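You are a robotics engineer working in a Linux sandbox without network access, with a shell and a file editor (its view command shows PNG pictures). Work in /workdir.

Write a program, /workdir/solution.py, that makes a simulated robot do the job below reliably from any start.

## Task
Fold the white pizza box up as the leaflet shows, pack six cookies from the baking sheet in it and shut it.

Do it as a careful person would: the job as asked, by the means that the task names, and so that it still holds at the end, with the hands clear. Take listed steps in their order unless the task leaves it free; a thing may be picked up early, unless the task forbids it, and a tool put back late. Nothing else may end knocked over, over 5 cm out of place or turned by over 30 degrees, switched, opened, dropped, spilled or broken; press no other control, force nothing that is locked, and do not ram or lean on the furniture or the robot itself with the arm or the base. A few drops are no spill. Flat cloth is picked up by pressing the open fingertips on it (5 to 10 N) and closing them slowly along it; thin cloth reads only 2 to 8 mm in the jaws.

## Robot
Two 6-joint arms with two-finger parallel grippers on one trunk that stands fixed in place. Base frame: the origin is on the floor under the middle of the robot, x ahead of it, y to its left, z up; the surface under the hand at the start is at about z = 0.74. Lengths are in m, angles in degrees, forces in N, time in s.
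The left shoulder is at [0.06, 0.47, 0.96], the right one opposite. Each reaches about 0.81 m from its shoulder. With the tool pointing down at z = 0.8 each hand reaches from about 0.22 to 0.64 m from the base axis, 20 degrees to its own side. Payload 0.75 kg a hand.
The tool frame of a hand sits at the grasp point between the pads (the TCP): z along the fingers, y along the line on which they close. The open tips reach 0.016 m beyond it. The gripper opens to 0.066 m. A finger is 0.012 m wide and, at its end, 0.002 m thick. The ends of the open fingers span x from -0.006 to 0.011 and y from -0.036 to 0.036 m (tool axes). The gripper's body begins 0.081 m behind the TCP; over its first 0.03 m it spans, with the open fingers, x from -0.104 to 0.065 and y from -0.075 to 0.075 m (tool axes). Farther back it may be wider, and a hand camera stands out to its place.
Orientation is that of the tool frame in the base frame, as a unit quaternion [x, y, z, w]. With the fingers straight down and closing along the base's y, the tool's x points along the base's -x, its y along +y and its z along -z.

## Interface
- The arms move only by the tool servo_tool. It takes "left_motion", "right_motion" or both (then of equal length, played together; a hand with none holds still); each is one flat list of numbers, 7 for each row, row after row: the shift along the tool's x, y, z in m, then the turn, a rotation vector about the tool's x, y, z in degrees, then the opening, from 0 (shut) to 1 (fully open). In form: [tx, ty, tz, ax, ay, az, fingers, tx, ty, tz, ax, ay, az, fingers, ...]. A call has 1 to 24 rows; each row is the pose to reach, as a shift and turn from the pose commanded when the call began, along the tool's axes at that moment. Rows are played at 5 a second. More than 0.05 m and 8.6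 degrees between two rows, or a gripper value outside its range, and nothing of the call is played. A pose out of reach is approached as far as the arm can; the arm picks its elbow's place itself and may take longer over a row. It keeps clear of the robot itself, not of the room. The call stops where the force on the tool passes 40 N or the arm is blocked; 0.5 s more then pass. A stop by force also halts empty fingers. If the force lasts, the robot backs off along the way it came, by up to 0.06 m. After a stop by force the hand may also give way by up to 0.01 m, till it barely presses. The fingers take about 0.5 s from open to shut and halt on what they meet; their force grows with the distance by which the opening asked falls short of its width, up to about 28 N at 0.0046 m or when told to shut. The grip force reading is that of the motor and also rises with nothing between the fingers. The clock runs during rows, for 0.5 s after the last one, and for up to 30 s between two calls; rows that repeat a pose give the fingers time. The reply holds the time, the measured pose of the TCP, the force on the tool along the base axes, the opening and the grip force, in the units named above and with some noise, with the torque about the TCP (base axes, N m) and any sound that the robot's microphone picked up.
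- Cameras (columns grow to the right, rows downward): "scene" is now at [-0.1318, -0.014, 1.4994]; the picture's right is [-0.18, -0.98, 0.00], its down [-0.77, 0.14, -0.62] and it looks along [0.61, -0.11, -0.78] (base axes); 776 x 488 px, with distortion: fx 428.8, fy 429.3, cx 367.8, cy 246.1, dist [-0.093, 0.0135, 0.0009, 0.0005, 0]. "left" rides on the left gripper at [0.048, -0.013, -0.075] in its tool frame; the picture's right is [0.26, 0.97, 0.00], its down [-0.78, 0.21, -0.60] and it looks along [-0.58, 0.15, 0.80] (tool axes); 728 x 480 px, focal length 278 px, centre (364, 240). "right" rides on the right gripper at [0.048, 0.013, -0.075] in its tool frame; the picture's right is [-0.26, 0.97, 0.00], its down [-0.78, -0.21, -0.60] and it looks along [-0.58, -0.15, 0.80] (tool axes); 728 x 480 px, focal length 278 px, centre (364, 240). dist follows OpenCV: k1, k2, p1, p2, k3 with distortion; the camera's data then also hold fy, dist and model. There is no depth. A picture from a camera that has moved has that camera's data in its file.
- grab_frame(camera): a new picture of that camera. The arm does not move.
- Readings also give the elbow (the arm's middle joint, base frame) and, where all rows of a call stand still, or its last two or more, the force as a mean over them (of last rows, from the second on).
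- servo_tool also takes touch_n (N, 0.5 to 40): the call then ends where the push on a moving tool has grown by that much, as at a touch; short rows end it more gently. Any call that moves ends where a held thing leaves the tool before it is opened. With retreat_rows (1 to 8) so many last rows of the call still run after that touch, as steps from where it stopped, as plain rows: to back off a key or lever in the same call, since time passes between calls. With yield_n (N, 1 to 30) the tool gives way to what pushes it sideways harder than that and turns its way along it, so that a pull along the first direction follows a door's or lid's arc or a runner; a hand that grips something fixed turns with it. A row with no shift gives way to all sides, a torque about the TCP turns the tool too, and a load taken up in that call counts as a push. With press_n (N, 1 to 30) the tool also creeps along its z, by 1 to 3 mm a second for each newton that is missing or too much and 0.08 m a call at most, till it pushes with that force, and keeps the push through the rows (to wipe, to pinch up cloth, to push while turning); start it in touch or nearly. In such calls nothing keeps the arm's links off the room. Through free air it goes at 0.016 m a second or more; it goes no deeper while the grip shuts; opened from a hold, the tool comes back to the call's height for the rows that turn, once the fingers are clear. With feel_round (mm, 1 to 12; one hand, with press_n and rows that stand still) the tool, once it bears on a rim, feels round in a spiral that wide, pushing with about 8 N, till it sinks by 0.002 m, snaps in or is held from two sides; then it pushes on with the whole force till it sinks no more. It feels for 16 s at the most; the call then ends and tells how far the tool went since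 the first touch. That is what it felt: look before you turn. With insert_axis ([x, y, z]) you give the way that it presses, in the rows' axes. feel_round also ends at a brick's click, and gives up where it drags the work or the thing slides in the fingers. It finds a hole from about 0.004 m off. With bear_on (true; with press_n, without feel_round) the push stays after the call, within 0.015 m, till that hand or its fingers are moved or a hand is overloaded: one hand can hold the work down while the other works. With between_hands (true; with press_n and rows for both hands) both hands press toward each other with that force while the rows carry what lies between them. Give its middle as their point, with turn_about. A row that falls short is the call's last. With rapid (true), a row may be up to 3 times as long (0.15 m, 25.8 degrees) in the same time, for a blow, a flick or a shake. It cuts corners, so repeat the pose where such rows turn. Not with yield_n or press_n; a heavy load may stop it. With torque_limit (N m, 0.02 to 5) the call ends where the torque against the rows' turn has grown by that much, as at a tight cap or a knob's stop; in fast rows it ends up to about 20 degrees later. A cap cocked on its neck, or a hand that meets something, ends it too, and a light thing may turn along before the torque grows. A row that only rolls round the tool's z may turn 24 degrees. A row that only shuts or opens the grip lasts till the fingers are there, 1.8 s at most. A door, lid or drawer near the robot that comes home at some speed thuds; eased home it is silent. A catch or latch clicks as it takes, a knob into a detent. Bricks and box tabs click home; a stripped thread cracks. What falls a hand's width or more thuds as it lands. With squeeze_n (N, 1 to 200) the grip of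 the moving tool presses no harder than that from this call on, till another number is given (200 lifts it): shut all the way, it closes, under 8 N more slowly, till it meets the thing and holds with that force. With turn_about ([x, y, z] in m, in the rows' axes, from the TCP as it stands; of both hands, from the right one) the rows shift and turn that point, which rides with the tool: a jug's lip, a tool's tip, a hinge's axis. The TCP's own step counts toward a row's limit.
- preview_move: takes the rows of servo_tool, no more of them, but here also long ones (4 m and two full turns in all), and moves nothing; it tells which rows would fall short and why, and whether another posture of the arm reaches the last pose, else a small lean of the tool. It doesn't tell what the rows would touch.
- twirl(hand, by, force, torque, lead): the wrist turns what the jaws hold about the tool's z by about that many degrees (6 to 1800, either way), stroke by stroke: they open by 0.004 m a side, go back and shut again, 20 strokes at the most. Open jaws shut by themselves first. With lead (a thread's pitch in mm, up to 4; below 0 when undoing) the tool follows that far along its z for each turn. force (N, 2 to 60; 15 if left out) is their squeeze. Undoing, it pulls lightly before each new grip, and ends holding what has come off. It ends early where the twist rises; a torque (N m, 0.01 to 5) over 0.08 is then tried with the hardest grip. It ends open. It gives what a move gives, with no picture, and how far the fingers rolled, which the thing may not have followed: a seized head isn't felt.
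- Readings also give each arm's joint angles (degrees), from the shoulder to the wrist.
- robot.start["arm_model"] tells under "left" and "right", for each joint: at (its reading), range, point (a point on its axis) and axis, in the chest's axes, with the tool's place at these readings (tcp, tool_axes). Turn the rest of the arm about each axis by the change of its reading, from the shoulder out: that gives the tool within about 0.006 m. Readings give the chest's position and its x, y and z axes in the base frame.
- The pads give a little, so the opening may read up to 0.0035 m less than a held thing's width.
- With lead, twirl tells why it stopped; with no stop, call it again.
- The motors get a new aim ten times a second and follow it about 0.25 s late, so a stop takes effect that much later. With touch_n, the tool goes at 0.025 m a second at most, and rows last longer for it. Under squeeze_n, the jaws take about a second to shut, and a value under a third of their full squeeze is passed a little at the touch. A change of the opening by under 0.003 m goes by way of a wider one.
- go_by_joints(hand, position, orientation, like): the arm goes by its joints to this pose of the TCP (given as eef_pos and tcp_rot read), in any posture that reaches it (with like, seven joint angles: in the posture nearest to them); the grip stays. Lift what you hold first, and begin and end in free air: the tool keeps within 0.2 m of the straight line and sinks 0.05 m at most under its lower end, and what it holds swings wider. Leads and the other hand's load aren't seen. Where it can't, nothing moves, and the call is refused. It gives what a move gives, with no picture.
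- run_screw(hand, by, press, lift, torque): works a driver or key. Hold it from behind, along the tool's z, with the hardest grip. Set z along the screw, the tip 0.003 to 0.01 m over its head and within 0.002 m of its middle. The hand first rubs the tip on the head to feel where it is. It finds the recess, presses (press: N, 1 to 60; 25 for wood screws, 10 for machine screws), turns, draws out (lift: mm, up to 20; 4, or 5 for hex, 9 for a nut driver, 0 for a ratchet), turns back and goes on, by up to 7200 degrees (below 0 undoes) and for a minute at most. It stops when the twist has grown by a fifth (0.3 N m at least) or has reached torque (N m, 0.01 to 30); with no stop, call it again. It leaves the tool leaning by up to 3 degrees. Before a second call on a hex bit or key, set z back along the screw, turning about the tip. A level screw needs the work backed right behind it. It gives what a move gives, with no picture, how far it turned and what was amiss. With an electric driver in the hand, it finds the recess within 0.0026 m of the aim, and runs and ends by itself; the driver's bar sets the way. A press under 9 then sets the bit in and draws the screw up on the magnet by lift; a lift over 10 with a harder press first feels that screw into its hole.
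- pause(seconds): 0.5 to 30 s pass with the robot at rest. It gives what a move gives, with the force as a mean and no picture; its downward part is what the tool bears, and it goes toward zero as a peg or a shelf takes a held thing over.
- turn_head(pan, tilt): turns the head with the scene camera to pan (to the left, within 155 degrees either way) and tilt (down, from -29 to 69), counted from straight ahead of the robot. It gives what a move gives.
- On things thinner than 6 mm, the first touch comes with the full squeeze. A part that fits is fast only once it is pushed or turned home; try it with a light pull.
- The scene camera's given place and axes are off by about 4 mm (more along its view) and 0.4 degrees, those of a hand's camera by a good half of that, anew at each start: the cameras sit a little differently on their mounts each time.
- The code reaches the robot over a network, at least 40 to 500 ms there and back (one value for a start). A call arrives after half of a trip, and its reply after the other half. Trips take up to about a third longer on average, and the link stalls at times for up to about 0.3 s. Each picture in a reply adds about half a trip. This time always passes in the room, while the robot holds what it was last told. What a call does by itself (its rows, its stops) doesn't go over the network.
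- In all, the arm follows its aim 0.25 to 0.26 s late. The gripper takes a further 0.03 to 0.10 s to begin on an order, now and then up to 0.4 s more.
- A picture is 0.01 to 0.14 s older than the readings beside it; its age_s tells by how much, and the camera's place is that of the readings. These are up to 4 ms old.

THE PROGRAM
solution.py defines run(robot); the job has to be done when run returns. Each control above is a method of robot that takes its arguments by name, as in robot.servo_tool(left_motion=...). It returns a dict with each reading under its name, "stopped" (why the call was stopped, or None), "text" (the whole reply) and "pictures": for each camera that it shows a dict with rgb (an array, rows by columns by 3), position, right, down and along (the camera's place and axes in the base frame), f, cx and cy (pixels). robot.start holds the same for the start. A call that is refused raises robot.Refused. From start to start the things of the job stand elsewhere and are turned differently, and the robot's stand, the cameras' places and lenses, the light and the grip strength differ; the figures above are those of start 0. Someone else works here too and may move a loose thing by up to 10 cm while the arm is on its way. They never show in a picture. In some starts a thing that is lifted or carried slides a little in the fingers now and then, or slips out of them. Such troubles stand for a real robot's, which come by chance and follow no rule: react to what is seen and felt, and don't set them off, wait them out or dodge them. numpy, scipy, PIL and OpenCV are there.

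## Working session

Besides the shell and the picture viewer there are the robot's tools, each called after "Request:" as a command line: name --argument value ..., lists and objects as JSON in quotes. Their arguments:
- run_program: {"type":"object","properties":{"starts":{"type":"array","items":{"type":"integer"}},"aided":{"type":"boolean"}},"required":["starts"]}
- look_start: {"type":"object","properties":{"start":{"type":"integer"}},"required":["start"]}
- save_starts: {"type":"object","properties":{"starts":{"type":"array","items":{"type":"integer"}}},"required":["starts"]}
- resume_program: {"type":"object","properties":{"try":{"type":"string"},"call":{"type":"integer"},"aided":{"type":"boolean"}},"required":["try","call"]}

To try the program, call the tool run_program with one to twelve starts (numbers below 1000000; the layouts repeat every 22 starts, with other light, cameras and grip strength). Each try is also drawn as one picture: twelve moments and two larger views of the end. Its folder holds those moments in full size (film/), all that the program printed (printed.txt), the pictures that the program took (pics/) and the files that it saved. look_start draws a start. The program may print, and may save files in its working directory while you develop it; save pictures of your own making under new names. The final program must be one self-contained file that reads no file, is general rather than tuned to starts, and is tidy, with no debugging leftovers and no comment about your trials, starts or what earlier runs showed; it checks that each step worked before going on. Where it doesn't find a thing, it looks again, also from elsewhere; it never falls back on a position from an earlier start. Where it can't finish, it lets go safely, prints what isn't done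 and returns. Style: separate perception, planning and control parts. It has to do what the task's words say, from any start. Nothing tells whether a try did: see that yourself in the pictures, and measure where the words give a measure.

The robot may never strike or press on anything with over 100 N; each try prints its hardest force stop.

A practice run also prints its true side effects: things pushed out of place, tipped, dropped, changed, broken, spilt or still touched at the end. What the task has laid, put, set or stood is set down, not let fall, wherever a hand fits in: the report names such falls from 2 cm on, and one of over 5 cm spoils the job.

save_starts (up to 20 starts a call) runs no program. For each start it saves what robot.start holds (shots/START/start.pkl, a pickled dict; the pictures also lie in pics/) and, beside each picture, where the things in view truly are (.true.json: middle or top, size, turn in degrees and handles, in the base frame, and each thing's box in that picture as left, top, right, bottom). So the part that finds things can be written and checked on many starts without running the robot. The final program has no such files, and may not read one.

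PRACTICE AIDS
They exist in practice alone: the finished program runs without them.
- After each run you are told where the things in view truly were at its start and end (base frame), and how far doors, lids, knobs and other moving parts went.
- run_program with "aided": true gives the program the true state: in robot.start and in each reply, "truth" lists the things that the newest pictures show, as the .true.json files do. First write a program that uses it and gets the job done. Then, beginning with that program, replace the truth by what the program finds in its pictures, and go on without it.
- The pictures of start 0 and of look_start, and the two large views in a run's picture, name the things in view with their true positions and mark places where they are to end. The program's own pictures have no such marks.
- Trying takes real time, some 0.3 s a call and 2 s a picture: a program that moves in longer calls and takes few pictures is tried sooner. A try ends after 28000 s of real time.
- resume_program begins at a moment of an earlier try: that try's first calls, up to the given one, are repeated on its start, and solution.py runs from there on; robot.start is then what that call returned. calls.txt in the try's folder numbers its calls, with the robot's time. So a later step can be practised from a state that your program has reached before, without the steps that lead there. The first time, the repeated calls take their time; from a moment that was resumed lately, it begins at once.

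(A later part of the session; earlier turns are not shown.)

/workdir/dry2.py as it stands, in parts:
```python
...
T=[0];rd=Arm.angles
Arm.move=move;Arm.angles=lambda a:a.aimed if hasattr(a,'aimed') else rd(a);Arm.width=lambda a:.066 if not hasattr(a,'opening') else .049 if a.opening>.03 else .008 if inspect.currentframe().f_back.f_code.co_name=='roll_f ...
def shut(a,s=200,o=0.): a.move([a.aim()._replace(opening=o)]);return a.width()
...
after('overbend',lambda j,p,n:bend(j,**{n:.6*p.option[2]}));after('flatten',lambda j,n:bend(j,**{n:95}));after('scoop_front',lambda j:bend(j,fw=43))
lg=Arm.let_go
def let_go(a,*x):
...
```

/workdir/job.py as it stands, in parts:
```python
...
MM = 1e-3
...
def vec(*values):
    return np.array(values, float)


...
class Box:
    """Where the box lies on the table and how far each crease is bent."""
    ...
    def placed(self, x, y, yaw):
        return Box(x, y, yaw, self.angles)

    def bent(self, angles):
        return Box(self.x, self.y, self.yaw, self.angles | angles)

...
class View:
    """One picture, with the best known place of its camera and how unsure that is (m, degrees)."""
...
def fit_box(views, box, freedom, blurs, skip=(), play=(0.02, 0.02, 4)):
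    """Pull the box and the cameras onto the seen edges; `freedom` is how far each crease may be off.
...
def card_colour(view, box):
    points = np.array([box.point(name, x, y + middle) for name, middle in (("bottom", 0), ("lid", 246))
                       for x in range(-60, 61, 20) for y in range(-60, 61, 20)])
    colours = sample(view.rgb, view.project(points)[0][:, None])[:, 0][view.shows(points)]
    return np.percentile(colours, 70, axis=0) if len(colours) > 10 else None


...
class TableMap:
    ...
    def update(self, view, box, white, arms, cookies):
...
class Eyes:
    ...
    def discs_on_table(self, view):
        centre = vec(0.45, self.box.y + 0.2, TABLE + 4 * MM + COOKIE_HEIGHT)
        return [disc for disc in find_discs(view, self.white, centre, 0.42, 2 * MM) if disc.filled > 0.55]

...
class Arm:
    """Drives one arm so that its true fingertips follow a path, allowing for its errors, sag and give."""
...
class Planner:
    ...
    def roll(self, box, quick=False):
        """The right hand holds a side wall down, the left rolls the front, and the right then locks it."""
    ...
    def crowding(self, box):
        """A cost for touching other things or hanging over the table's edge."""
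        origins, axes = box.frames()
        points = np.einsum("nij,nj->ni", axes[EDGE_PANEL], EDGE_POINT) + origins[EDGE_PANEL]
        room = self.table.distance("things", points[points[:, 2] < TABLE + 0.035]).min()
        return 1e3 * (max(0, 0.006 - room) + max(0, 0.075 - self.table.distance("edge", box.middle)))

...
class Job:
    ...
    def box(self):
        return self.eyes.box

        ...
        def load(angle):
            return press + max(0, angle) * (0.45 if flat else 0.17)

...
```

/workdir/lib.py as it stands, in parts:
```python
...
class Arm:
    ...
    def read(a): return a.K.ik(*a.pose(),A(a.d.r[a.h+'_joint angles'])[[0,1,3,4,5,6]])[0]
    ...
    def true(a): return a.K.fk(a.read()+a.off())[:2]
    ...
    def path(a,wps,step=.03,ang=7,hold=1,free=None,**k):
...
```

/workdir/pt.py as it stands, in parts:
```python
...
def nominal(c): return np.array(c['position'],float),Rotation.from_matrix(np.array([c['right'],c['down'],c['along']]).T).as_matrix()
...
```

```bash
cd /workdir && cat src/c_control.py && cat devrun.py
```

```text
# ============================================================================
# Control
# ============================================================================

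OPEN = 0.066
TIP = vec(0.003, 0, 0.016)      # the middle of the fingertips, from the TCP

# A pose of the fingertips. `press` is a downward force (N), borne `lever` from their middle along the jaws.
Pose = namedtuple("Pose", "tip axes opening press lever", defaults=(None, None, None))
Chain = namedtuple("Chain", "tip axes jacobian points")
Row = namedtuple("Row", "tip axes opening angles drift press lever")


def shifted(pose, shift=0.0, **changes):
    return pose._replace(tip=pose.tip + shift, **changes)


def backed(pose, distance, **changes):
    return shifted(pose, -pose.axes[:, 2] * distance, **changes)


class Stopped(Setback):
    """The robot ended a move early."""


class Slipped(Stopped):
    """What the fingers held has left them."""


class Link:
    """The robot's controls and its newest readings."""

    def __init__(self, robot):
        self.robot = robot
        self.readings = dict(robot.start)
        self.clicks = 0

    def call(self, control, **arguments):
        try:
            reply = getattr(self.robot, control)(**arguments)
        except self.robot.Refused as refusal:
            raise Setback(f"{control} was refused: {refusal}") from None
        self.readings.update(reply)
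        self.clicks += reply["text"].count("click")
        return reply

    def wait(self, seconds):
        self.call("pause", seconds=seconds)


class Joints:
    """Kinematics of one six-joint arm with a spherical wrist."""

    USED = [0, 1, 3, 4, 5, 6]
    UPPER_ARM, FOREARM, HAND = vec(0.0595, 0, 0.3), 0.3, vec(0, 0, 0.1997) + TIP

    def __init__(self, start, hand):
        model = start["arm_model"][hand]
        self.limits = np.array(model["range"])[self.USED]
        self.shoulder = vec(*model["point"][1]) + start["chest position"]
        self.signs = vec(-1, 1, 1, -1, 1, -1) if hand == "left" else np.ones(6)

    def forward(self, angles):
        q = angles * self.signs
        waist = rot_z(q[0])
        elbow = self.shoulder + waist @ rot_y(q[1]) @ self.UPPER_ARM
        forearm = waist @ rot_y(q[1] + q[2])
        wrist = elbow + forearm[:, 2] * self.FOREARM
        rolled = forearm @ rot_z(q[3])
        axes = rolled @ rot_y(q[4]) @ rot_z(q[5])
        tip = wrist + axes @ self.HAND
        points = np.array([self.shoulder, self.shoulder, elbow, wrist - forearm[:, 2] * 0.1, wrist,
                           wrist + axes[:, 2] * 0.1047])
        lines = np.array([UP, waist[:, 1], waist[:, 1], forearm[:, 2], rolled[:, 1], axes[:, 2]])
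        lines *= self.signs[:, None]
        return Chain(tip, axes, np.c_[cross(lines, tip - points), lines].T, points)

    def inverse(self, tip, axes, near=None):
        """The joint angles for a pose, and by how much they miss it."""
        x, y, z = tip - axes @ self.HAND - self.shoulder
        upper, fore = math.hypot(*self.UPPER_ARM), self.FOREARM
        kink = math.atan2(self.UPPER_ARM[0], self.UPPER_ARM[2])
        wanted = math.hypot(x, y, z)
        span = min(max(wanted, 0.06), upper + fore - 1e-4)
        waist = math.degrees(math.atan2(y, x))
        shoulder = math.degrees(math.atan2(math.hypot(x, y), z) - kink
                                - math.acos((upper ** 2 + span ** 2 - fore ** 2) / (2 * upper * span)))
        elbow = math.degrees(kink + math.pi - math.acos((upper ** 2 + fore ** 2 - span ** 2) / (2 * upper * fore)))
        rest = (rot_z(waist) @ rot_y(shoulder + elbow)).T @ axes
        wrist = [math.atan2(rest[1, 2], rest[0, 2]), math.acos(min(1, rest[2, 2])), math.atan2(rest[2, 1], -rest[2, 0])]
        angles = vec(waist, shoulder, elbow, *map(math.degrees, wrist)) * self.signs
        if near is not None:
            angles[3::2] += 360 * np.round((near[3::2] - angles[3::2]) / 360)
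        allowed = np.minimum(np.maximum(angles, self.limits[:, 0]), self.limits[:, 1])
        return allowed, abs(wanted - span) + math.radians(np.abs(allowed - angles).max())


# Balls (x, y, z, radius) that cover the shut hand, from the fingertips. The first eight are the fingers'.
HAND_BALLS = MM * np.array(
    [(0, s * y, -z, r) for s in (1, -1) for y, z, r in ((1, 6, 5), (4, 20, 9), (9, 40, 15), (11, 65, 21))]
    + [(0, y, -112, 24) for y in (-55, -20, 20, 55)]
    + [(45, 0, -98, 24), (40, 0, -125, 25), (-45, 0, -128, 31), (-76, 0, -128, 31)]
    + [(0, 0, -165, 40), (0, 0, -216, 45)])
BLOCK_END = 15      # the ball at the end of the hand's back block, whose corners stand out of it


def balls(chain, opening):
    hand = HAND_BALLS.copy()
    hand[:8, 1] += np.sign(hand[:8, 1]) * opening / 2
    hand[:, :3] = chain.tip + hand[:, :3] @ chain.axes.T
    return np.r_[hand, np.c_[np.linspace(chain.points[3], chain.points[2], 6), np.full(6, 0.042)]]


class Arm:
    """Drives one arm so that its true fingertips follow a path, allowing for its errors, sag and give."""

    GIVE = vec(0.9, 0.2, 0.2, 0.8, 0.37, 3.0)           # degrees a joint gives per N m
    SAG = vec(0, 1.04, 0.7, 3.2, 2.56, 0)               # degrees per kg m of the arm's own weight
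    LAG = vec(0.1, 0.11, 0.23, 0.14, 0.22, 0.16)        # degrees a joint trails by friction
    LAG_BY_LOAD = vec(0, 0.62, 0.18, 0, 0, 0)

    def __init__(self, link, hand):
        self.link, self.hand = link, hand
        self.believed = Joints(link.readings, hand)     # the arm as the robot reads it
        self.joints = copy.copy(self.believed)          # the arm in the scene camera's frame
        self.errors = np.zeros(14)      # joint offsets, the camera's shift (mm) and turn, the shoulder's shift (mm)
        self.drift = np.zeros(6)        # the way each joint last went, from -1 to 1
        self.opening, self.press, self.lever = min(OPEN, self.width()), 0.0, 0.0
        self.parked = False
        (tip, axes), camera = self.read_pose(), given_pose(link.readings["pictures"][hand])
        self.mount = (camera[0] - tip) @ axes, axes.T @ camera[1]
        self.settle()

    def correct(self, errors):
        self.errors = errors
        self.joints.shoulder = self.believed.shoulder + vec(*errors[12:], 0) * MM

    def reading(self, name):
        return self.link.readings[f"{self.hand}_{name}"]

    def width(self):
        return self.reading("gripper_width")

    def read_pose(self):
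        axes = Rotation.from_quat(self.reading("tcp_rot")).as_matrix()
        return self.reading("eef_pos") + axes @ TIP, axes

    def angles(self, picture=None):
        """The joint angles by the newest readings, or by the given place of the camera in a picture."""
        tip, axes = self.read_pose()
        if picture:
            position, axes = given_pose(picture)
            axes = axes @ self.mount[1].T
            tip = position - axes @ self.mount[0]
        return self.believed.inverse(tip, axes, np.array(self.reading("joint angles"))[Joints.USED])[0]

    def true_pose(self):
        return Pose(*self.joints.forward(self.angles() + self.errors[:6])[:2])

    def aim(self):
        return Pose(*self.joints.forward(self.aimed + self.errors[:6])[:2])

    def camera_pose(self, angles, errors):
        tip, axes = self.believed.forward(angles + errors[:6])[:2]
        return (tip + axes @ (self.mount[0] + errors[6:9] * MM) + vec(*errors[12:], 0) * MM,
                axes @ self.mount[1] @ turn(errors[9:12]))

    def body(self, angles=None, opening=None):
        """Hand and forearm as balls, both where they truly are and where the robot believes them to be."""
        angles = self.aimed + self.errors[:6] if angles is None else angles
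        opening = self.opening if opening is None else opening
        return np.array([balls(self.joints.forward(angles), opening),
                         balls(self.believed.forward(angles - self.errors[:6]), opening)])

    def outline(self):
        points = self.joints.forward(self.aimed).points
        return np.r_[self.body()[0], np.c_[np.linspace(points[1], points[2], 7), np.full(7, 0.05)]]

    def settle(self):
        """Take where the arm has come to rest as the start of the next move."""
        self.aimed = self.angles()
        self.commanded = self.command_for(self.aimed, self.drift, 0, 0)

    def command_for(self, angles, drift, press, lever):
        chain = self.believed.forward(angles)
        lines, load = chain.jacobian[3:].T, np.zeros(6)
        for centre, count, mass in ((chain.points[2], 2, 0.6), (chain.points[4], 4, 1.0),
                                    (chain.tip - chain.axes[:, 2] * 0.116, 6, 1.06)):
            load[:count] -= mass * cross(lines[:count], centre - chain.points[:count])[:, 2]
        trail = self.SAG * load - drift * (self.LAG + self.LAG_BY_LOAD * np.abs(load))
        torques = chain.jacobian.T @ np.r_[press * UP, cross(chain.axes[:, 1] * lever, press * UP)]
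        return self.believed.forward(angles - trail - self.GIVE * torques)[:2]

    def rows_for(self, poses, step, swing):
        here, grip = self.aim(), vec(self.opening, self.press, self.lever)
        angles, drift, offsets, rows = self.aimed, self.drift, self.errors[:6], []
        for pose in poses:
            goal = vec(*(old if new is None else new for old, new in zip(grip, pose[2:])))
            twist = turn_of(here.axes.T @ pose.axes)
            count = int(max(math.dist(here.tip, pose.tip) / step, np.linalg.norm(twist) / swing)) + 1
            for share in np.arange(1, count + 1) / count:
                true, miss = self.joints.inverse(here.tip + (pose.tip - here.tip) * share,
                                                 here.axes @ turn(twist * share), angles + offsets)
                if miss > 2 * MM:
                    raise Setback(f"the {self.hand} arm cannot reach")
                opening, press, lever = goal if share == 1 else grip + (goal - grip) * share
                drift, angles = np.clip(drift + (true - offsets - angles) / 0.15, -1, 1), true - offsets
                if press > 3:
                    drift[1] = 1
                rows.append(Row(*self.command_for(angles, drift, press, lever), opening, angles, drift, press, lever))
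            here, grip = pose, goal
        return self.playable(rows)

    def playable(self, rows):
        """Split rows that are too long, and merge steps of the jaws too small to be made directly."""
        (tip, axes), out = self.commanded, []
        for row in rows:
            twist = turn_of(axes.T @ row.axes)
            count = int(max(math.dist(tip, row.tip) / 0.045, np.linalg.norm(twist) / 8.3)) + 1
            out += [row._replace(tip=tip + (row.tip - tip) * share, axes=axes @ turn(twist * share))
                    for share in np.arange(1, count + 1) / count]
            tip, axes = row[:2]
        opening, least = self.opening, 3.2 * MM
        for i, row in enumerate(out):
            last = out[-1].opening
            wanted = last if all(abs(later.opening - last) < least for later in out[i:]) else row.opening
            opening = wanted if abs(wanted - opening) >= least else opening
            out[i] = row._replace(opening=opening)
        return out

    def move(self, poses, step=0.03, swing=7, hold=1, **options):
        """Go through these poses in rows of at most `step` and `swing`, then stand for `hold` rows."""
        rows = self.rows_for(poses, step, swing)
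        rows += rows[-1:] * hold
        self.parked = False
        for first in range(0, len(rows), 24):
            part = rows[first:first + 24]
            tip, axes = self.commanded
            motion = [float(value) for row in part
                      for value in (*(row.tip - row.axes @ TIP - tip + axes @ TIP) @ axes, *turn_of(axes.T @ row.axes),
                                    np.clip(row.opening / OPEN, 0, 1))]
            reply = self.link.call("servo_tool", **{self.hand + "_motion": motion}, **options)
            self.commanded = part[-1][:2]
            self.opening, self.aimed, self.drift, self.press, self.lever = part[-1][2:]
            if reply["stopped"] or "short" in reply["text"]:
                self.commanded, self.aimed, self.press = self.read_pose(), self.angles(), 0.0
                reason = reply["stopped"] or f"the {self.hand} arm fell short"
                raise (Slipped if "left the tool" in reason else Stopped)(reason)
        if self.press == 0:
            self.settle()

    def reach(self, pose, **options):
        """Move to a pose, and once more if the hand came to rest beside it."""
        self.move([pose], **options)
        if math.dist(self.true_pose().tip, pose.tip) > 1.2 * MM:
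            self.move([pose], **options)

    def push(self, poses, **options):
        """Move through poses in which the card may slide out from between the fingers."""
        for _ in range(3):
            with contextlib.suppress(Slipped):
                return self.move(poses, **options)
            poses = poses[-1:]

    def overhead(self, tip, axes, height, near):
        """A point at this height over the tip, drawn in toward the shoulder if it is out of reach."""
        outward = unit(vec(*(tip - self.joints.shoulder)[:2], 0))
        for back in np.arange(0, 0.12, 0.01):
            point = vec(*tip[:2], max(tip[2], height)) - outward * back
            angles, miss = self.joints.inverse(point, axes, near)
            if miss < 1e-4 and angles[2] > min(22, near[2] - 1):
                break
        return point, angles

    def travel(self, pose, height, hold=1):
        """Rise to `height`, swing over by the joints, and come down to the pose."""
        here = self.aim()
        start, first = self.overhead(here.tip, here.axes, height, self.aimed + self.errors[:6])
        end, last = self.overhead(pose.tip, pose.axes, height, self.joints.inverse(pose.tip, pose.axes)[0])
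        way = [Pose(start, here.axes)] if start[2] > here.tip[2] + 2 * MM else []
        count = int(np.abs(last - first).max() / 25) + 1
        for share in np.arange(1, count + 1) / count:
            angles = first + (last - first) * share
            tip, axes = self.joints.forward(angles)[:2]
            level = start[2] + (end[2] - start[2]) * share
            way.append(Pose(self.overhead(tip, axes, level, angles)[0], axes, pose.opening))
        self.move(way + [pose], step=0.04, swing=8, hold=hold)

    def shut(self, squeeze=200, opening=0.0):
        """Close the jaws, wait until they stand still, and give their width."""
        self.move([self.aim()._replace(opening=opening)], hold=3, squeeze_n=squeeze)
        for _ in range(5):
            before = self.width()
            if before < 4 * MM:
                break
            self.link.wait(0.5)
            if before - self.width() < 0.6 * MM:
                break
        return self.width()

    def let_go(self, opening, distance):
        here = self.aim()._replace(opening=min(OPEN, max(opening, self.width() + 0.012)))
        self.move([here, here, backed(here, distance)], hold=0)

    def withdraw(self):
        """From wherever the hand is: stop pressing, open, and back away by the first way that works."""
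        here = self.aim()._replace(press=0)
        opening = min(OPEN, self.width() + 0.02)
        for ways in ([shifted(here, UP * 4 * MM)], [shifted(here, UP * 4 * MM, opening=opening)],
                     [backed(here, 0.05), shifted(here, UP * 0.05), backed(here, 0.025)]):
            for way in ways:
                try:
                    self.move([way], hold=2)
                    break
                except Setback:
                    continue

import sys,os,re,time,pickle,traceback,glob;sys.path.insert(0,'/workdir')
import numpy as np,cv2
import job
from job import *
SH={'rs':'right side','ls':'left side','rfe':'right front ear','lfe':'left front ear','rbe':'right back ear','lbe':'left back ear','fw':'front','wt':'rim','iw':'inner','bw':'back','l':'lid','rlw':'right wing','llw':'left wing','lf':'flap'}
SN={v:k for k,v in SH.items()}
RESCUE=False
S=type('S',(),dict(n=0,clock=0,now={},cookies=[],film=False,job=None,rec=None,depth=0))
def log(*a):
    with open('log.txt','a') as f: f.write(f'{S.clock:4.0f} '+' '.join(map(str,a))+'\n')
def f1(v,d=0): return '['+' '.join(f'{x:.{d}f}' for x in v)+']'
_call=Link.call
def call(s,control,**k):
    S.n+=1;r=_call(s,control,**k);S.clock=r.get('clock',S.clock)
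    if control=='grab_frame':
        for t in r.get('truth') or []:
            n=t['name'].replace('white pizza box','').strip();n=''.join(w[0] for w in n.split()) if 'pizza' in t['name'] else n
            S.now[n or 'b']=t
        c=[np.array(t['centre']) for t in r.get('truth') or [] if t['name']=='cookie']
        if c: S.cookies=c
        p=r['pictures'][k['camera']];cv2.imwrite(f'p{S.n:04d}{k["camera"][0]}.jpg',p['rgb'][...,::-1],[1,92])
    snd=[l for l in r['text'].split('\n') if re.search('click|thud|sound|crack',l)]
    if snd: log('SOUND',' '.join(snd)[:120])
    if r.get('stopped'): log('STOP',r['stopped'][:150])
    elif 'short' in r['text']: log('SHORT',[l for l in r['text'].split('\n') if 'short' in l][0][:150])
    return r
Link.call=call
def truth_box(box):
    ang={SH[k]:t['now'] for k,t in S.now.items() if k in SH and 'now' in t};b=box.bent(ang);t=S.now.get('b')
    if t: b=b.placed(t['centre'][0],t['centre'][1],t['yaw']%360)
    return b,ang,t
def state(box,names=()):
    b,ang,t=truth_box(box);o=f'({box.x*1e3:.0f},{box.y*1e3:.0f},{box.yaw:.0f})'
    bad=False
    if t:
        e=[(box.x-b.x)*1e3,(box.y-b.y)*1e3,(box.yaw-b.yaw+180)%360-180];o+=f1(e)+(f't{t["tilt"]}' if t['tilt'] else '');bad=max(map(abs,e))>7
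    for n in CREASES:
        d=box.angles[n]-ang[n] if n in ang else None
        if n in names or d is not None and abs(d)>4: o+=f' {SN[n]}={box.angles[n]:.0f}'+(f'/{ang[n]:.0f}' if n in ang else '')
        bad|=d is not None and abs(d)>(25 if n in('rim','inner') else 12)
    return o,bad
_track=job.track
def track(views,box,guesses=(),give=3.):
    S.rec=dict(n=S.n,poses=[(v.position,v.axes,v.slack) for v in views],box=(box.x,box.y,box.yaw,box.angles),guesses=guesses,give=give,truth=dict(S.now),white=S.job.eyes.white)
    pickle.dump(S.rec,open(f'k{S.n:04d}.pkl','wb'));S.seen=_track(views,box,guesses,give);return S.seen
job.track=track
_look=Eyes.look
def look(e,arm=None,guesses=(),give=3.):
    S.now={};S.inn='';names=[n for o in guesses for n in o[0]];err=None
    try: seen=_look(e,arm,guesses,give)
    except Setback as x: err=x;seen=S.seen
    o,bad=state(seen.box,names)
    log(f' look#{S.n}{arm.hand[0] if arm else ""} m{seen.match:.2f}',o,*(['BAD'] if bad else []),*([f'ERR {err}'] if err else []),'|',S.inn)
    if RESCUE and S.now and(bad or err):
        e.box=truth_box(seen.box if not err else e.box)[0];return seen._replace(box=e.box)
    if err: raise err
    return seen
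Eyes.look=look
def wrap(cls,name,before=None,after=None):
    f=getattr(cls,name)
    def g(s,*a,**k):
        if before: before(s,*a)
        r=f(s,*a,**k)
        if after: after(s,r,*a)
        return r
    setattr(cls,name,g)
def opt(o): return re.sub(r'np.float64|[\' ]','',str(tuple(round(x,3) if isinstance(x,float) else SN.get(x,x) if isinstance(x,str) else x for x in o)))
wrap(Job,'persist',lambda j,what,*a:log('##',what))
wrap(Job,'approach',lambda j,p,*a:log(' plan',getattr(p.build,'__name__','lean').replace('_poses',''),p.arm.hand[0],opt(p.option),f'c{p.cost:.0f}'))
def inn(c,angles,view):
    p,ax=c.arm.camera_pose(angles,c.arm.errors);tip=-c.arm.mount[0]@c.arm.mount[1]
    S.inn=f1((view.position-p+(view.axes-ax)@tip)*1e3)+f1(turn_of(view.axes@ax.T),1)
    if S.job.box.angles['left side']<1 and not c.taps: log(' sight',c.arm.hand[0],S.inn,f1(c.arm.errors[[0,1,2,3,4,5,12,13]],1))
wrap(Calibration,'sight',inn)
wrap(Calibration,'tap',lambda c,h:log(' tap',c.arm.hand[0],f'{(c.arm.true_pose().tip[2]-h)*1e3:.1f}',f1(c.arm.reading('force'))),lambda c,r,h:log('   ',f1(c.arm.errors,1)))
wrap(Eyes,'find_blank',None,lambda e,r:log(' blank',r,*([state(e.box)[0],len(e.cookies),len(e.strangers)] if r else [])))
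wrap(Arm,'shut',None,lambda a,r,*x:log(f'  shut {a.hand[0]} {r*1e3:.1f}'))
def near(c): return f1(min((c-t-UP*.008 for t in S.cookies),key=np.linalg.norm)*1e3) if S.cookies else ''
wrap(Eyes,'cookies_near',None,lambda e,r,v,top,span:log('  near',len(r),*([f1((r[0]-top)*1e3),'err',near(r[0])] if r else [])))
wrap(Eyes,'count_cookies',None,lambda e,r,v:log('  count',len(e.cookies),[f1(e.box.local(c)[:2]) for c in e.cookies if e.box.holds(c)]))
wrap(Job,'move_cookie',lambda j,t,top,p,s:log(' cookie',t.arm.hand[0],t.option,p.option,f'c{t.cost:.0f}/{p.cost:.0f}',f1(s[:2])))
wrap(Job,'seat',None,lambda j,r,arm,l,*a:log(f'  seat rise {l.rise*1e3:.1f} F{arm.reading("force")[2]:.0f}'))
for n in('raise_lid','sweep_lid','tuck_lid','anchor','scoop_front','roll_front'): wrap(Job,n,lambda j,*a,n=n:log(' >',n))
_move=Arm.move
def move(a,poses,*x,**k):
    try: _move(a,poses,*x,**k)
    finally:
        if not poses: pass
        elif S.lever:
            l=S.lever;t=a.true_pose();u=t.axes[:,1]*l.sense;B,A=((t.tip+s*u*(a.width()/2+MM)-l.origin)@l.axes*1e3 for s in(-1,1));v=u@l.axes
            S.now={};ex=''
            if 0:
                S.job.link.call('grab_frame',camera=a.hand);b,ang,_=truth_box(S.job.box);ex=f'#{S.n} a{ang.get(S.name,-9):.1f} d{((b.middle-S.job.box.middle)@l.axes)[0]*1e3:.0f}'
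            log(f'    L w{a.width()*1e3:.1f} t{np.degrees(np.arcsin(v[2])):.1f} B{f1(B[::2],1)} A{f1(A[::2],1)} F{f1(a.reading("force")@l.axes)} g{a.reading("grip_force"):.0f}',ex)
        elif S.film:
            S.now={};S.job.link.call('grab_frame',camera='scene');n=S.n
            if S.film>1: S.job.link.call('grab_frame',camera='left')
            b,ang,t=truth_box(S.job.box)
            log(f'   #{n}',a.hand[0],f1(b.local(a.true_pose().tip)),'e',f1((b.local(a.true_pose().tip)-b.local(poses[-1].tip))),'F',f1(a.reading('force')@b.axes),f'w{a.width()*1e3:.0f}',f'({b.x*1e3:.0f},{b.y*1e3:.0f},{b.yaw:.0f})',' '.join(f'{SN[n]}={ang[n]:.0f}' for n in S.watch if n in ang))
Arm.move=move
S.lever=None
_stroke=Job.stroke
def stroke(j,arm,l,name):
    S.lever=l if l.angle<3 else None;S.name=name
    try: _stroke(j,arm,l,name)
    finally: S.lever=None
Job.stroke=stroke
def film(n,*w): S.film=n;S.watch=w
LID='back','lid','flap','left wing','right wing'
wrap(Job,'sweep_lid',lambda j:film(1,*LID));wrap(Job,'tuck_lid',lambda j,f:film(2,*LID));wrap(Job,'stand_clear',lambda j:film(0));wrap(Job,'park',lambda j,a:film(0))
wrap(Job,'pinch',None,lambda j,r,*a:film(2,'front','rim','inner','left side','right side','right front ear','left front ear') if any(f.name=='roll_front' for f in traceback.extract_stack()) else 0)
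wrap(Job,'roll_front',None,lambda j,r:film(0))
wrap(Job,'__init__',None,lambda j,r,*a:setattr(S,'job',j))
def say(s): log('!!',s);print(s)
job.print=say
def run(robot):
    m=re.search(r'start(\d+)',os.getcwd());S.start=int(m.group(1)) if m else None
    if S.start is None:
        d={int(f.split('/')[-2]):np.abs(np.array(pickle.load(open(f,'rb'))['right_eef_pos'])-robot.start['right_eef_pos']).sum() for f in glob.glob('/workdir/shots/*/start.pkl')};S.start=min(d,key=d.get)
    log(os.getcwd(),S.start)
    for t in robot.start.get('truth') or []:
        if t['name']=='white pizza box': S.now['b']=t
    exec(open('/workdir/variant.py').read(),globals())
    t0=time.process_time()
    try: job.run(robot)
    except Exception: log(traceback.format_exc());print(traceback.format_exc()[-600:])
    log('end cpu',round(time.process_time()-t0),'calls',S.n)
```

```bash
cd /workdir && python3 - <<'E'
s=open('dry2.py').read()
s=s.replace(".008 if inspect.currentframe().f_back.f_code.co_name=='roll_front' else .002",".008 if inspect.currentframe().f_back.f_back.f_code.co_name=='squeeze_front' else .002")
s=s.replace("lg=Arm.let_go","Job.press_front_home=lambda j:setattr(j.link,'clicks',2)\nlg=Arm.let_go")
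open('dry2.py','w').write(s)
E
cat pt.py; cat t33.py; cat t34.py; cat lay.py | head -30; sed -n 1,200p src/a_geometry.py
```

```text
import sys,json,pickle,glob,time,re;sys.path.insert(0,'/workdir')
from job import *
np.set_printoptions(precision=2,suppress=True,linewidth=200)
SH={'rs':'right side','ls':'left side','rfe':'right front ear','lfe':'left front ear','rbe':'right back ear','lbe':'left back ear','fw':'front','wt':'rim','iw':'inner','bw':'back','l':'lid','rlw':'right wing','llw':'left wing','lf':'flap'}
def loadpic(f):
    c=json.load(open(f+'.json'));c['rgb']=cv2.imread(f+'.png')[...,::-1].copy();return c
def nominal(c): return np.array(c['position'],float),Rotation.from_matrix(np.array([c['right'],c['down'],c['along']]).T).as_matrix()
def draw(view,box,zoom=2,crop=True):
    im=cv2.resize(view.rgb[...,::-1],None,fx=zoom,fy=zoom,interpolation=cv2.INTER_CUBIC);e=expected_edges(view,box)
    for p,c,w in zip(e.pixel,e.cut,e.weight): cv2.circle(im,tuple(np.round(((p+.5)*zoom-.5)*8).astype(int)),7,(0,0,255) if c else (0,200,0) if w>.3 else (255,0,0),-1,cv2.LINE_AA,3)
    if crop and len(e.pixel):
        c=np.clip((e.pixel.min(0)+e.pixel.max(0))/2*zoom,[364,240],np.array(im.shape[1::-1])-[364,240]).astype(int);im=im[c[1]-240:c[1]+240,c[0]-364:c[0]+364]
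    return im
def sheet(ims,cols,f='v/a.png'):
    ims=[cv2.resize(i,ims[0].shape[1::-1]) for i in ims];ims+=[ims[0]*0]*(-len(ims)%cols);cv2.imwrite('/workdir/'+f,np.vstack([np.hstack(ims[i:i+cols]) for i in range(0,len(ims),cols)]))
def replay(run):
    """yield (name, pic, truth Box, set of fresh angles, camera pose)"""
    import lib,vis
    d=lib.Link.__new__(lib.Link);d.r={};d.seen={};d.now={};X={}
    for l in open(f'/workdir/runs/{run}/log.txt'):
        if l.startswith('calib'):
            w=l.split()
            if w[1] in('left','right'): h=w[1]
            if '[' in l: X[h]=np.array(l[l.index('[')+1:l.index(']')].split(),float)
    n=int(run.split('start')[1]);st=pickle.load(open(f'/workdir/shots/{n}/start.pkl','rb'));b=None
    for f in sorted(glob.glob(f'/workdir/runs/{run}/p[0-9]*.json')):
        f=f[:-5];c=json.load(open(f+'.json'));d.note(c['r'])
        if 'b' not in d.seen: continue
        b=lib.Box(d) if b is None else b.sync();pose=nominal(c);h={'r':'right','l':'left'}.get(f[-1])
        if h:
            a=lib.Arm.__new__(lib.Arm);a.d=d;a.h=h;a.K=lib.Kin(st,h)
            class C: p,R=pose
            pose=a.cam(a.read(),C,X[h])
        yield f,Box(b.o[0],b.o[1],lib.rv(b.B)[2],{SH[k]:v for k,v in b.ang.items()}),[k for k in d.now if k in SH],pose
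import cv2,glob,numpy as np,sys,re,os
# rows of zoomed fingertips for each experiment line
run=sys.argv[1];rows=[]
L=open(f'runs/{run}/log.txt').read().split('\n')
fs=sorted(int(f[-9:-5]) for f in glob.glob(f'runs/{run}/p*r.jpg') if not os.path.exists(f'runs/{run}/p{int(f[-9:-5])-1:04d}s.jpg'))
k=0
for i,l in enumerate(L):
    if ' X ' in l:
        n=len(re.findall('/w',l));nx=int(re.search(r'look#(\d+)',[x for x in L[i:] if 'look#' in x][0]).group(1));mine=[f for f in fs if f<nx][-n:]
        if str(k) in sys.argv[2:]:
            ims=[];vals=l.split(')')[1].split()
            for f,v in list(zip(mine,vals))[:5]:
                im=cv2.imread(f'runs/{run}/p{f:04d}r.jpg');left=l.split()[2] in('ls','llw','lf')
                x,y=(275,218) if left else (448,172)
                c=im[y-28:y+28,x-22:x+22].astype(float);c=(255*(c/255)**.55).astype(np.uint8);c=cv2.resize(c,None,fx=6,fy=6,interpolation=cv2.INTER_CUBIC);cv2.putText(c,l.split()[2]+' '+v,(4,16),0,.55,(0,255,255),2);ims.append(c)
            rows.append(np.hstack(ims+[ims[0]*0]*(5-len(ims))))
        k+=1
cv2.imwrite('v/a.png',np.vstack(rows))
import glob,sys,re,collections
R=collections.defaultdict(list)
for f in sorted(glob.glob(f'runs/{sys.argv[1]}_start*/log.txt')):
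    for l in open(f):
        if ' X ' in l: w=l.split();R[int(w[3]),w[2]].append('--' if w[4]=='99' else w[4])
for k in sorted(R): print(k,' '.join(f'{x:>3}' for x in R[k]))
import json,numpy as np
parts={}
for i in range(22):
    d={};ck=[]
    for c in ['scene','left','right']:
        for t in json.load(open(f'shots/{i}/pics/000_{c}.true.json'))['things']:
            d[t['name']]=t
            if t['name']=='cookie' and t['centre'] not in ck: ck.append(t['centre'])
    b=d['white pizza box'];s=d.get('baking sheet')
    yaw=np.radians(b['yaw']);R=np.array([[np.cos(yaw),-np.sin(yaw),0],[np.sin(yaw),np.cos(yaw),0],[0,0,1]])
    lf=d.get('box leaflet')
    print(i,b['centre'][:2],round((b['yaw']%360)-180),s and (s['centre'][:2],s['yaw']),len(ck),np.round(np.mean(ck,0)[:2],3), lf and (lf['centre'],lf.get('size'),lf.get('yaw')))
    for k,t in d.items():
        if 'pivot' in t and 'pizza' in k:
            parts.setdefault(k,[]).append(np.r_[R.T@(np.array(t['centre'])-b['centre']),R.T@(np.array(t['pivot'])-b['centre']),R.T@np.array(t['axis']),t['shut_open']])
np.set_printoptions(precision=4,suppress=True,linewidth=200)
for k,v in parts.items(): print(k,len(v),np.mean(v,0))
"""Fold the pizza box up, pack six cookies in it and shut it.

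The parts are: geometry, perception, control, planning, and the steps of the job.
Lengths are in metres and angles in degrees, unless a name or a comment says mm.
"""
import contextlib
import copy
import functools
import itertools
import math
from collections import Counter, namedtuple

import cv2
import numpy as np
from scipy.optimize import least_squares
from scipy.spatial.transform import Rotation

# ============================================================================
# Geometry
# ============================================================================

MM = 1e-3
TABLE = 0.74
HALF_CARD = 1.5 * MM
COOKIE_RADIUS, COOKIE_HEIGHT = 0.025, 0.018
UP = np.array([0.0, 0.0, 1.0])
DOWN = np.diag([-1.0, 1.0, -1.0])       # the tool's axes with the fingers straight down
PLATE_EDGE, PLATE_TOP = 0.173, 0.84     # the plate that carries the arms overhangs the table


class Setback(Exception):
    """A step did not go as planned."""


def vec(*values):
    return np.array(values, float)


def sin(angle):
    return np.sin(np.radians(angle))


def cos(angle):
    return np.cos(np.radians(angle))


def unit(v):
    v = np.asarray(v, float)
    return v / (np.linalg.norm(v, axis=-1, keepdims=True) + 1e-12)


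def dot(a, b):
    return (a * b).sum(-1)


def cross(a, b):
    return a[..., [1, 2, 0]] * b[..., [2, 0, 1]] - a[..., [2, 0, 1]] * b[..., [1, 2, 0]]


def rot_x(angle):
    c, s = math.cos(math.radians(angle)), math.sin(math.radians(angle))
    return np.array([[1, 0, 0], [0, c, -s], [0, s, c]])


def rot_y(angle):
    c, s = math.cos(math.radians(angle)), math.sin(math.radians(angle))
    return np.array([[c, 0, s], [0, 1, 0], [-s, 0, c]])


def rot_z(angle):
    c, s = math.cos(math.radians(angle)), math.sin(math.radians(angle))
    return np.array([[c, -s, 0], [s, c, 0], [0, 0, 1]])


def turn(rotation_vector):
    return cv2.Rodrigues(np.radians(np.asarray(rotation_vector, float)))[0]


def turn_of(axes):
    return Rotation.from_matrix(axes).as_rotvec(degrees=True)


def tool_axes(fingers, closing):
    """The tool's axes, given where the fingers point and the line on which they close."""
    z = unit(fingers)
    y = unit(closing - z * dot(z, np.asarray(closing)))
    return np.c_[cross(y, z), y, z]


# The blank in mm: the origin is the middle of the bottom, and y points to the lid.
# Each panel turns about a line through `hinge` and lies toward `heading` while flat.
Panel = namedtuple("Panel", "parent hinge heading length outline")


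def both_halves(half):
    return half + [(-x, y) for x, y in reversed(half)]


def cut_blank():
    panels = {
        "bottom": Panel(None, (0, 0), 0, 0, both_halves([(96.5, -101.5), (96.5, 101.5)])),
        "front": Panel("bottom", (0, -101.5), -90, 48.2, both_halves([(97.7, -149.7), (97.7, -101.5)])),
        "rim": Panel("front", (0, -149.7), -90, 6.9, both_halves([(96, -156.6), (96, -149.7)])),
        "inner": Panel("rim", (0, -156.6), -90, 47, both_halves([(90.8, -203.6), (93.3, -156.6)])),
        "back": Panel("bottom", (0, 101.5), 90, 48.5, both_halves([(97, 101.5), (97, 150)])),
        "lid": Panel("back", (0, 150), 90, 192.5, both_halves([(92, 150), (92, 342.5)])),
        "flap": Panel("lid", (0, 342.5), 90, 40.9, both_halves([(89, 342.5), (75.8, 383.4)])),
    }
    side = [(96.5, -98), (144.6, -98), (144.6, 98), (96.5, 98)]
    front_ear = [(99, -98), (99, -158.8), (132.6, -158.8), (142.6, -140), (142.6, -98)]
    back_ear = [(142.6, 98), (142.6, 135.7), (132.6, 155), (100, 155), (100, 98)]
    wing = [(92, 156.5), (103, 161.6), (113.5, 171), (123.5, 184.5), (132, 202), (132, 323), (92, 337)]
    for hand, s, heading in (("right", 1, 0), ("left", -1, 180)):
        def mirror(outline):
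            return [(s * x, y) for x, y in outline[::s]]
        panels[hand + " side"] = Panel("bottom", (s * 96.5, 0), heading, 48.1, mirror(side))
        panels[hand + " front ear"] = Panel(hand + " side", (s * 120.8, -98), -90, 60.8, mirror(front_ear))
        panels[hand + " back ear"] = Panel(hand + " side", (s * 120.8, 98), 90, 57.6, mirror(back_ear))
        panels[hand + " wing"] = Panel("lid", (s * 92, 260), heading, 40, mirror(wing))
    return panels


PANELS = cut_blank()
NAMES = list(PANELS)
CREASES = NAMES[1:]


def ancestry(name):
    return [] if name == "bottom" else [name] + ancestry(PANELS[name].parent)


class Box:
    """Where the box lies on the table and how far each crease is bent."""

    def __init__(self, x, y, yaw, angles=None):
        self.x, self.y, self.yaw = x, y, yaw
        self.angles = dict.fromkeys(NAMES, 0.0) | (angles or {})
        self.middle = vec(x, y, TABLE + HALF_CARD)
        self.axes = rot_z(yaw)
        self.known = {"bottom": (self.middle, self.axes)}

    def placed(self, x, y, yaw):
        return Box(x, y, yaw, self.angles)

    def bent(self, angles):
        return Box(self.x, self.y, self.yaw, self.angles | angles)

    def at(self, x, y, z):
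        """A point given in mm along the bottom's axes."""
        return self.middle + self.axes @ vec(x, y, z) * MM

    def hinge(self, name):
        """A point on the panel's crease, and axes with x along the unbent panel and y along the crease."""
        panel = PANELS[name]
        origin, axes = self.frame(panel.parent)
        return origin + axes @ vec(*panel.hinge, 0) * MM, axes @ rot_z(panel.heading)

    def frame(self, name):
        """The origin and axes that take a point of the flat blank to where that panel has it now."""
        if name not in self.known:
            panel = PANELS[name]
            point, axes = self.hinge(name)
            axes = axes @ rot_y(-self.angles[name]) @ rot_z(-panel.heading)
            self.known[name] = point - axes @ vec(*panel.hinge, 0) * MM, axes
        return self.known[name]

    def frames(self):
        origins, axes = zip(*map(self.frame, NAMES))
        return np.array(origins), np.array(axes)

    def point(self, name, x, y, z=0):
        """Where a point of a panel is, given in mm on the flat blank."""
        origin, axes = self.frame(name)
        return origin + axes @ vec(x, y, z) * MM

    def corners(self, name):
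        return np.array([self.point(name, x, y) for x, y in PANELS[name].outline])

    def top(self):
        return max(self.corners(name)[:, 2].max() for name in NAMES)

    def local(self, point):
        """A point in mm along the bottom's axes."""
        return (point - self.middle) @ self.axes / MM

    def holds(self, point):
        return np.abs(self.local(point)[:2]).max() < 85
```

```bash
cd /workdir && cat > t35.py <<'E'
import sys;sys.path.insert(0,'/workdir')
from pt import *
import job
def setup(n):
    st=pickle.load(open(f'/workdir/shots/{n}/start.pkl','rb'));TT=[t for cam in('scene','left','right') for t in json.load(open(f'/workdir/shots/{n}/pics/000_{cam}.true.json'))['things']];B=[t for t in TT if t['name']=='white pizza box'][0]
    class Rb: start=st
    j=Job(Rb);e=j.eyes
    c=st['pictures']['scene'];v=View(c,*nominal(c),(.004,.4));e.box=Box(*B['centre'][:2],B['yaw']%360);fit_box([v],e.box,{},vec(12,8,5,3,2,1,1)*MM,play=(1e-4,1e-4,.1));e.white=card_colour(v,e.box)
    e.cookies=[d.top for d in e.discs_on_table(v) if d.on_white>.12];e.table.update(v,e.box,e.white,np.zeros((0,4)),e.cookies)
    return j
A={'left side':80,'right side':80,'left back ear':86,'right back ear':86,'left front ear':84,'right front ear':84,'front':44}
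if __name__=='__main__':
    j=setup(sys.argv[1]);b=j.box.bent(A);print(b.x,b.y,b.yaw)
    for yaw in map(int,sys.argv[2:]):
        print('yaw',yaw)
        for y in np.arange(-.30,-.09,.03):
            o=''
            for x in np.arange(.31,.48,.03):
                g=b.placed(x,y,yaw);cr=j.planner.crowding(g)
                if cr>15: o+=f'   [crowd{cr:3.0f}]     ';continue
                h,r,l=j.planner.roll(g,quick=True)
                o+=f' {h.cost:3.0f}/{r.cost:3.0f}/{l.cost:3.0f}({r.option[0]},{-r.option[3]:2d})'
            print(f'{y:.2f}',o,flush=True)
E
(python3 t35.py 9 150 170 190 210 > /tmp/o9.txt &  python3 t35.py 8 150 170 190 210 > /tmp/o8.txt; wait); cat /tmp/o9.txt /tmp/o8.txt
```

```text
0.368 -0.261 191.0
yaw 150
-0.30    1/117/  1(0, 0)   1/131/  1(0,30)   2/118/  1(0,30)   2/117/  1(0,15)   [crowd 21]        [crowd 52]     
-0.27    1/103/  1(0, 0)   2/110/  1(0,30)   2/115/  1(0,30)   6/115/  1(0,30)   [crowd 17]        [crowd 48]     
-0.24    2/ 13/  1(0,30)   2/ 19/  1(0,30)   2/138/  1(0,30)  13/116/  1(0,30)   [crowd 17]        [crowd 48]     
-0.21    7/ 11/  1(0,30)   2/ 11/  1(0,30)   2/ 10/  1(0,30)   7/ 18/  1(0,30)   [crowd 17]        [crowd 48]     
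-0.18    [crowd 17]        [crowd 17]        [crowd 17]        3/ 17/  1(0,30)   [crowd 17]        [crowd 48]     
-0.15    [crowd 34]        [crowd 44]        [crowd 48]        [crowd 37]        [crowd 29]        [crowd 48]     
-0.12    [crowd 52]        [crowd 63]        [crowd 74]        [crowd 64]        [crowd 56]        [crowd 56]     
yaw 170
-0.30    1/139/  1(0,30)   1/117/  1(0,30)   7/147/  1(0, 0)   1/187/  1(0,15)   [crowd 29]        [crowd 29]     
-0.27    1/115/  1(0,15)   1/111/  1(0,15)   7/106/  1(0, 0)   1/127/  1(0,15)   1/106/  1(0,15)   [crowd 17]     
-0.24    1/114/  1(0, 0)   1/115/  1(0,15)   7/104/  1(0, 0)   2/115/  1(0,15)   2/107/  1(0,15)   [crowd 17]     
-0.21    2/127/  1(0,30)   2/125/  1(0,30)   6/110/  1(0, 0)   2/108/  1(0,15)   2/115/  1(0,15)   [crowd 17]     
-0.18    2/ 10/  1(0,15)   2/  8/  1(0,15)  15/ 15/  1(0,15)   2/114/  1(0,30)   2/ 49/  1(0,30)   [crowd 17]     
-0.15    [crowd 23]        [crowd 25]        [crowd 29]        [crowd 33]        [crowd 33]        [crowd 25]     
-0.12    [crowd 48]        [crowd 52]        [crowd 56]        [crowd 59]        [crowd 61]        [crowd 49]     
yaw 190
-0.30    1/202/  2(0, 0)   1/109/  2(0,15)   [crowd 21]        [crowd 25]        [crowd 29]        [crowd 32]     
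-0.27    1/114/  2(0, 0)   1/119/  2(0,30)   1/124/  2(0,15)   1/187/  2(0, 0)   [crowd 28]        [crowd 48]     
-0.24    1/113/  2(0,30)   1/131/  2(0,30)   1/115/  2(0,30)   1/115/  2(0,30)   [crowd 40]        [crowd 63]     
-0.21    1/113/  1(0,30)   1/104/  2(0, 0)   1/136/  2(0, 0)   [crowd 17]        [crowd 40]        [crowd 67]     
-0.18    1/121/  1(0, 0)   1/155/  1(0,30)   1/114/  1(0, 0)   [crowd 21]        [crowd 48]        [crowd 75]     
-0.15    [crowd 32]        [crowd 25]        [crowd 21]        [crowd 25]        [crowd 52]        [crowd 75]     
-0.12    [crowd 59]        [crowd 56]        [crowd 50]        [crowd 44]        [crowd 56]        [crowd 79]     
yaw 210
-0.30    1/118/  2(0, 0)   [crowd 17]        [crowd 37]        [crowd 58]        [crowd 75]        [crowd 76]     
-0.27    1/142/  2(0,15)   [crowd 29]        [crowd 51]        [crowd 72]        [crowd 79]        [crowd 80]     
-0.24    [crowd 21]        [crowd 40]        [crowd 63]        [crowd 78]        [crowd 85]        [crowd 86]     
-0.21    [crowd 25]        [crowd 56]        [crowd 75]        [crowd 82]        [crowd 90]        [crowd 97]     
-0.18    [crowd 25]        [crowd 56]        [crowd 79]        [crowd 86]        [crowd 94]        [crowd109]     
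-0.15    [crowd 44]        [crowd 56]        [crowd 82]        [crowd 90]        [crowd102]        [crowd117]     
-0.12    [crowd 56]        [crowd 73]        [crowd 82]        [crowd 98]        [crowd113]        [crowd128]     
0.379 -0.275 168.0
yaw 150
-0.30    1/118/  1(0, 0)   1/131/  1(0,30)   2/110/  1(0,30)   2/118/  1(0,15)   2/140/  1(0,30)   [crowd 17]     
-0.27    1/104/  1(0, 0)   2/110/  1(0,30)   2/115/  1(0,30)   6/116/  1(0,30)   2/126/  1(0,15)   [crowd 17]     
-0.24    2/ 13/  1(0,30)   2/ 19/  1(0,30)   2/138/  1(0,30)  13/116/  1(0,30)   9/123/  1(0,30)   2/132/  1(0,30)
-0.21    7/ 11/  1(0,30)   2/ 11/  1(0,30)   2/ 10/  1(0,30)   6/ 18/  1(0,30)  13/108/  1(0,15)   5/112/  1(0,30)
-0.18    [crowd 26]        [crowd 17]        [crowd 19]        [crowd 17]        1/ 17/  1(0,30)   [crowd 17]     
-0.15    [crowd 41]        [crowd 40]        [crowd 48]        [crowd 48]        [crowd 40]        [crowd 44]     
-0.12    [crowd 60]        [crowd 63]        [crowd 71]        [crowd 71]        [crowd 67]        [crowd 71]     
yaw 170
-0.30    1/139/  1(0,30)   1/117/  1(0,30)   1/149/  1(0, 0)   1/187/  1(0,15)   1/115/  1(0, 0)   1/110/  1(0,30)
-0.27    1/115/  1(0,15)   1/111/  1(0,15)   1/107/  1(0, 0)   1/127/  1(0,15)   1/107/  1(0,15)   1/110/  1(0,15)
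-0.24    1/114/  1(0, 0)   1/116/  1(0,15)   2/104/  1(0, 0)   2/115/  1(0,15)   2/106/  1(0,15)   2/132/  1(0,15)
-0.21    2/127/  1(0,30)   2/125/  1(0,30)   2/110/  1(0, 0)   2/109/  1(0,15)   2/116/  1(0,15)   2/112/  1(0,15)
-0.18    2/ 10/  1(0,15)   2/  8/  1(0,15)   2/ 15/  1(0,15)   2/114/  1(0,30)   2/ 49/  1(0,30)   2/112/  1(0,15)
-0.15    [crowd 31]        [crowd 25]        [crowd 29]        [crowd 33]        [crowd 36]        [crowd 32]     
-0.12    [crowd 52]        [crowd 52]        [crowd 56]        [crowd 59]        [crowd 67]        [crowd 61]     
yaw 190
-0.30    1/202/  2(0, 0)   1/110/  2(0,15)   1/194/  2(0, 0)   1/134/  2(0,15)   [crowd 17]        [crowd 21]     
-0.27    1/115/  2(0, 0)   1/119/  2(0,30)   1/125/  2(0,15)   1/187/  2(0, 0)   1/122/  2(0, 0)   [crowd 25]     
-0.24    1/112/  2(0,30)   1/130/  2(0,30)   1/115/  2(0,30)   1/115/  2(0,30)   1/133/  2(0, 0)   [crowd 29]     
-0.21    1/113/  1(0,30)   1/103/  2(0, 0)   1/135/  2(0, 0)   1/121/  2(0,30)   1/118/  2(0,30)   [crowd 37]     
-0.18    [crowd 18]        1/156/  1(0,30)   1/116/  1(0, 0)   1/153/  2(0, 0)   1/110/  3(0, 0)   [crowd 40]     
-0.15    [crowd 44]        [crowd 32]        [crowd 28]        [crowd 28]        [crowd 21]        [crowd 44]     
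-0.12    [crowd 73]        [crowd 59]        [crowd 56]        [crowd 56]        [crowd 52]        [crowd 46]     
yaw 210
-0.30    1/118/  2(0, 0)   1/143/  2(0,30)   1/150/  2(0,30)   [crowd 34]        [crowd 56]        [crowd 61]     
-0.27    1/142/  2(0,15)   1/119/  2(0,15)   [crowd 28]        [crowd 46]        [crowd 59]        [crowd 61]     
-0.24    1/104/  2(0, 0)   [crowd 17]        [crowd 37]        [crowd 59]        [crowd 59]        [crowd 60]     
-0.21    1/113/  2(0,30)   [crowd 17]        [crowd 44]        [crowd 62]        [crowd 59]        [crowd 59]     
-0.18    [crowd 26]        [crowd 17]        [crowd 44]        [crowd 56]        [crowd 59]        [crowd 61]     
-0.15    [crowd 52]        [crowd 48]        [crowd 47]        [crowd 53]        [crowd 61]        [crowd 61]     
-0.12    [crowd 63]        [crowd 71]        [crowd 71]        [crowd 67]        [crowd 71]        [crowd 65]     
```

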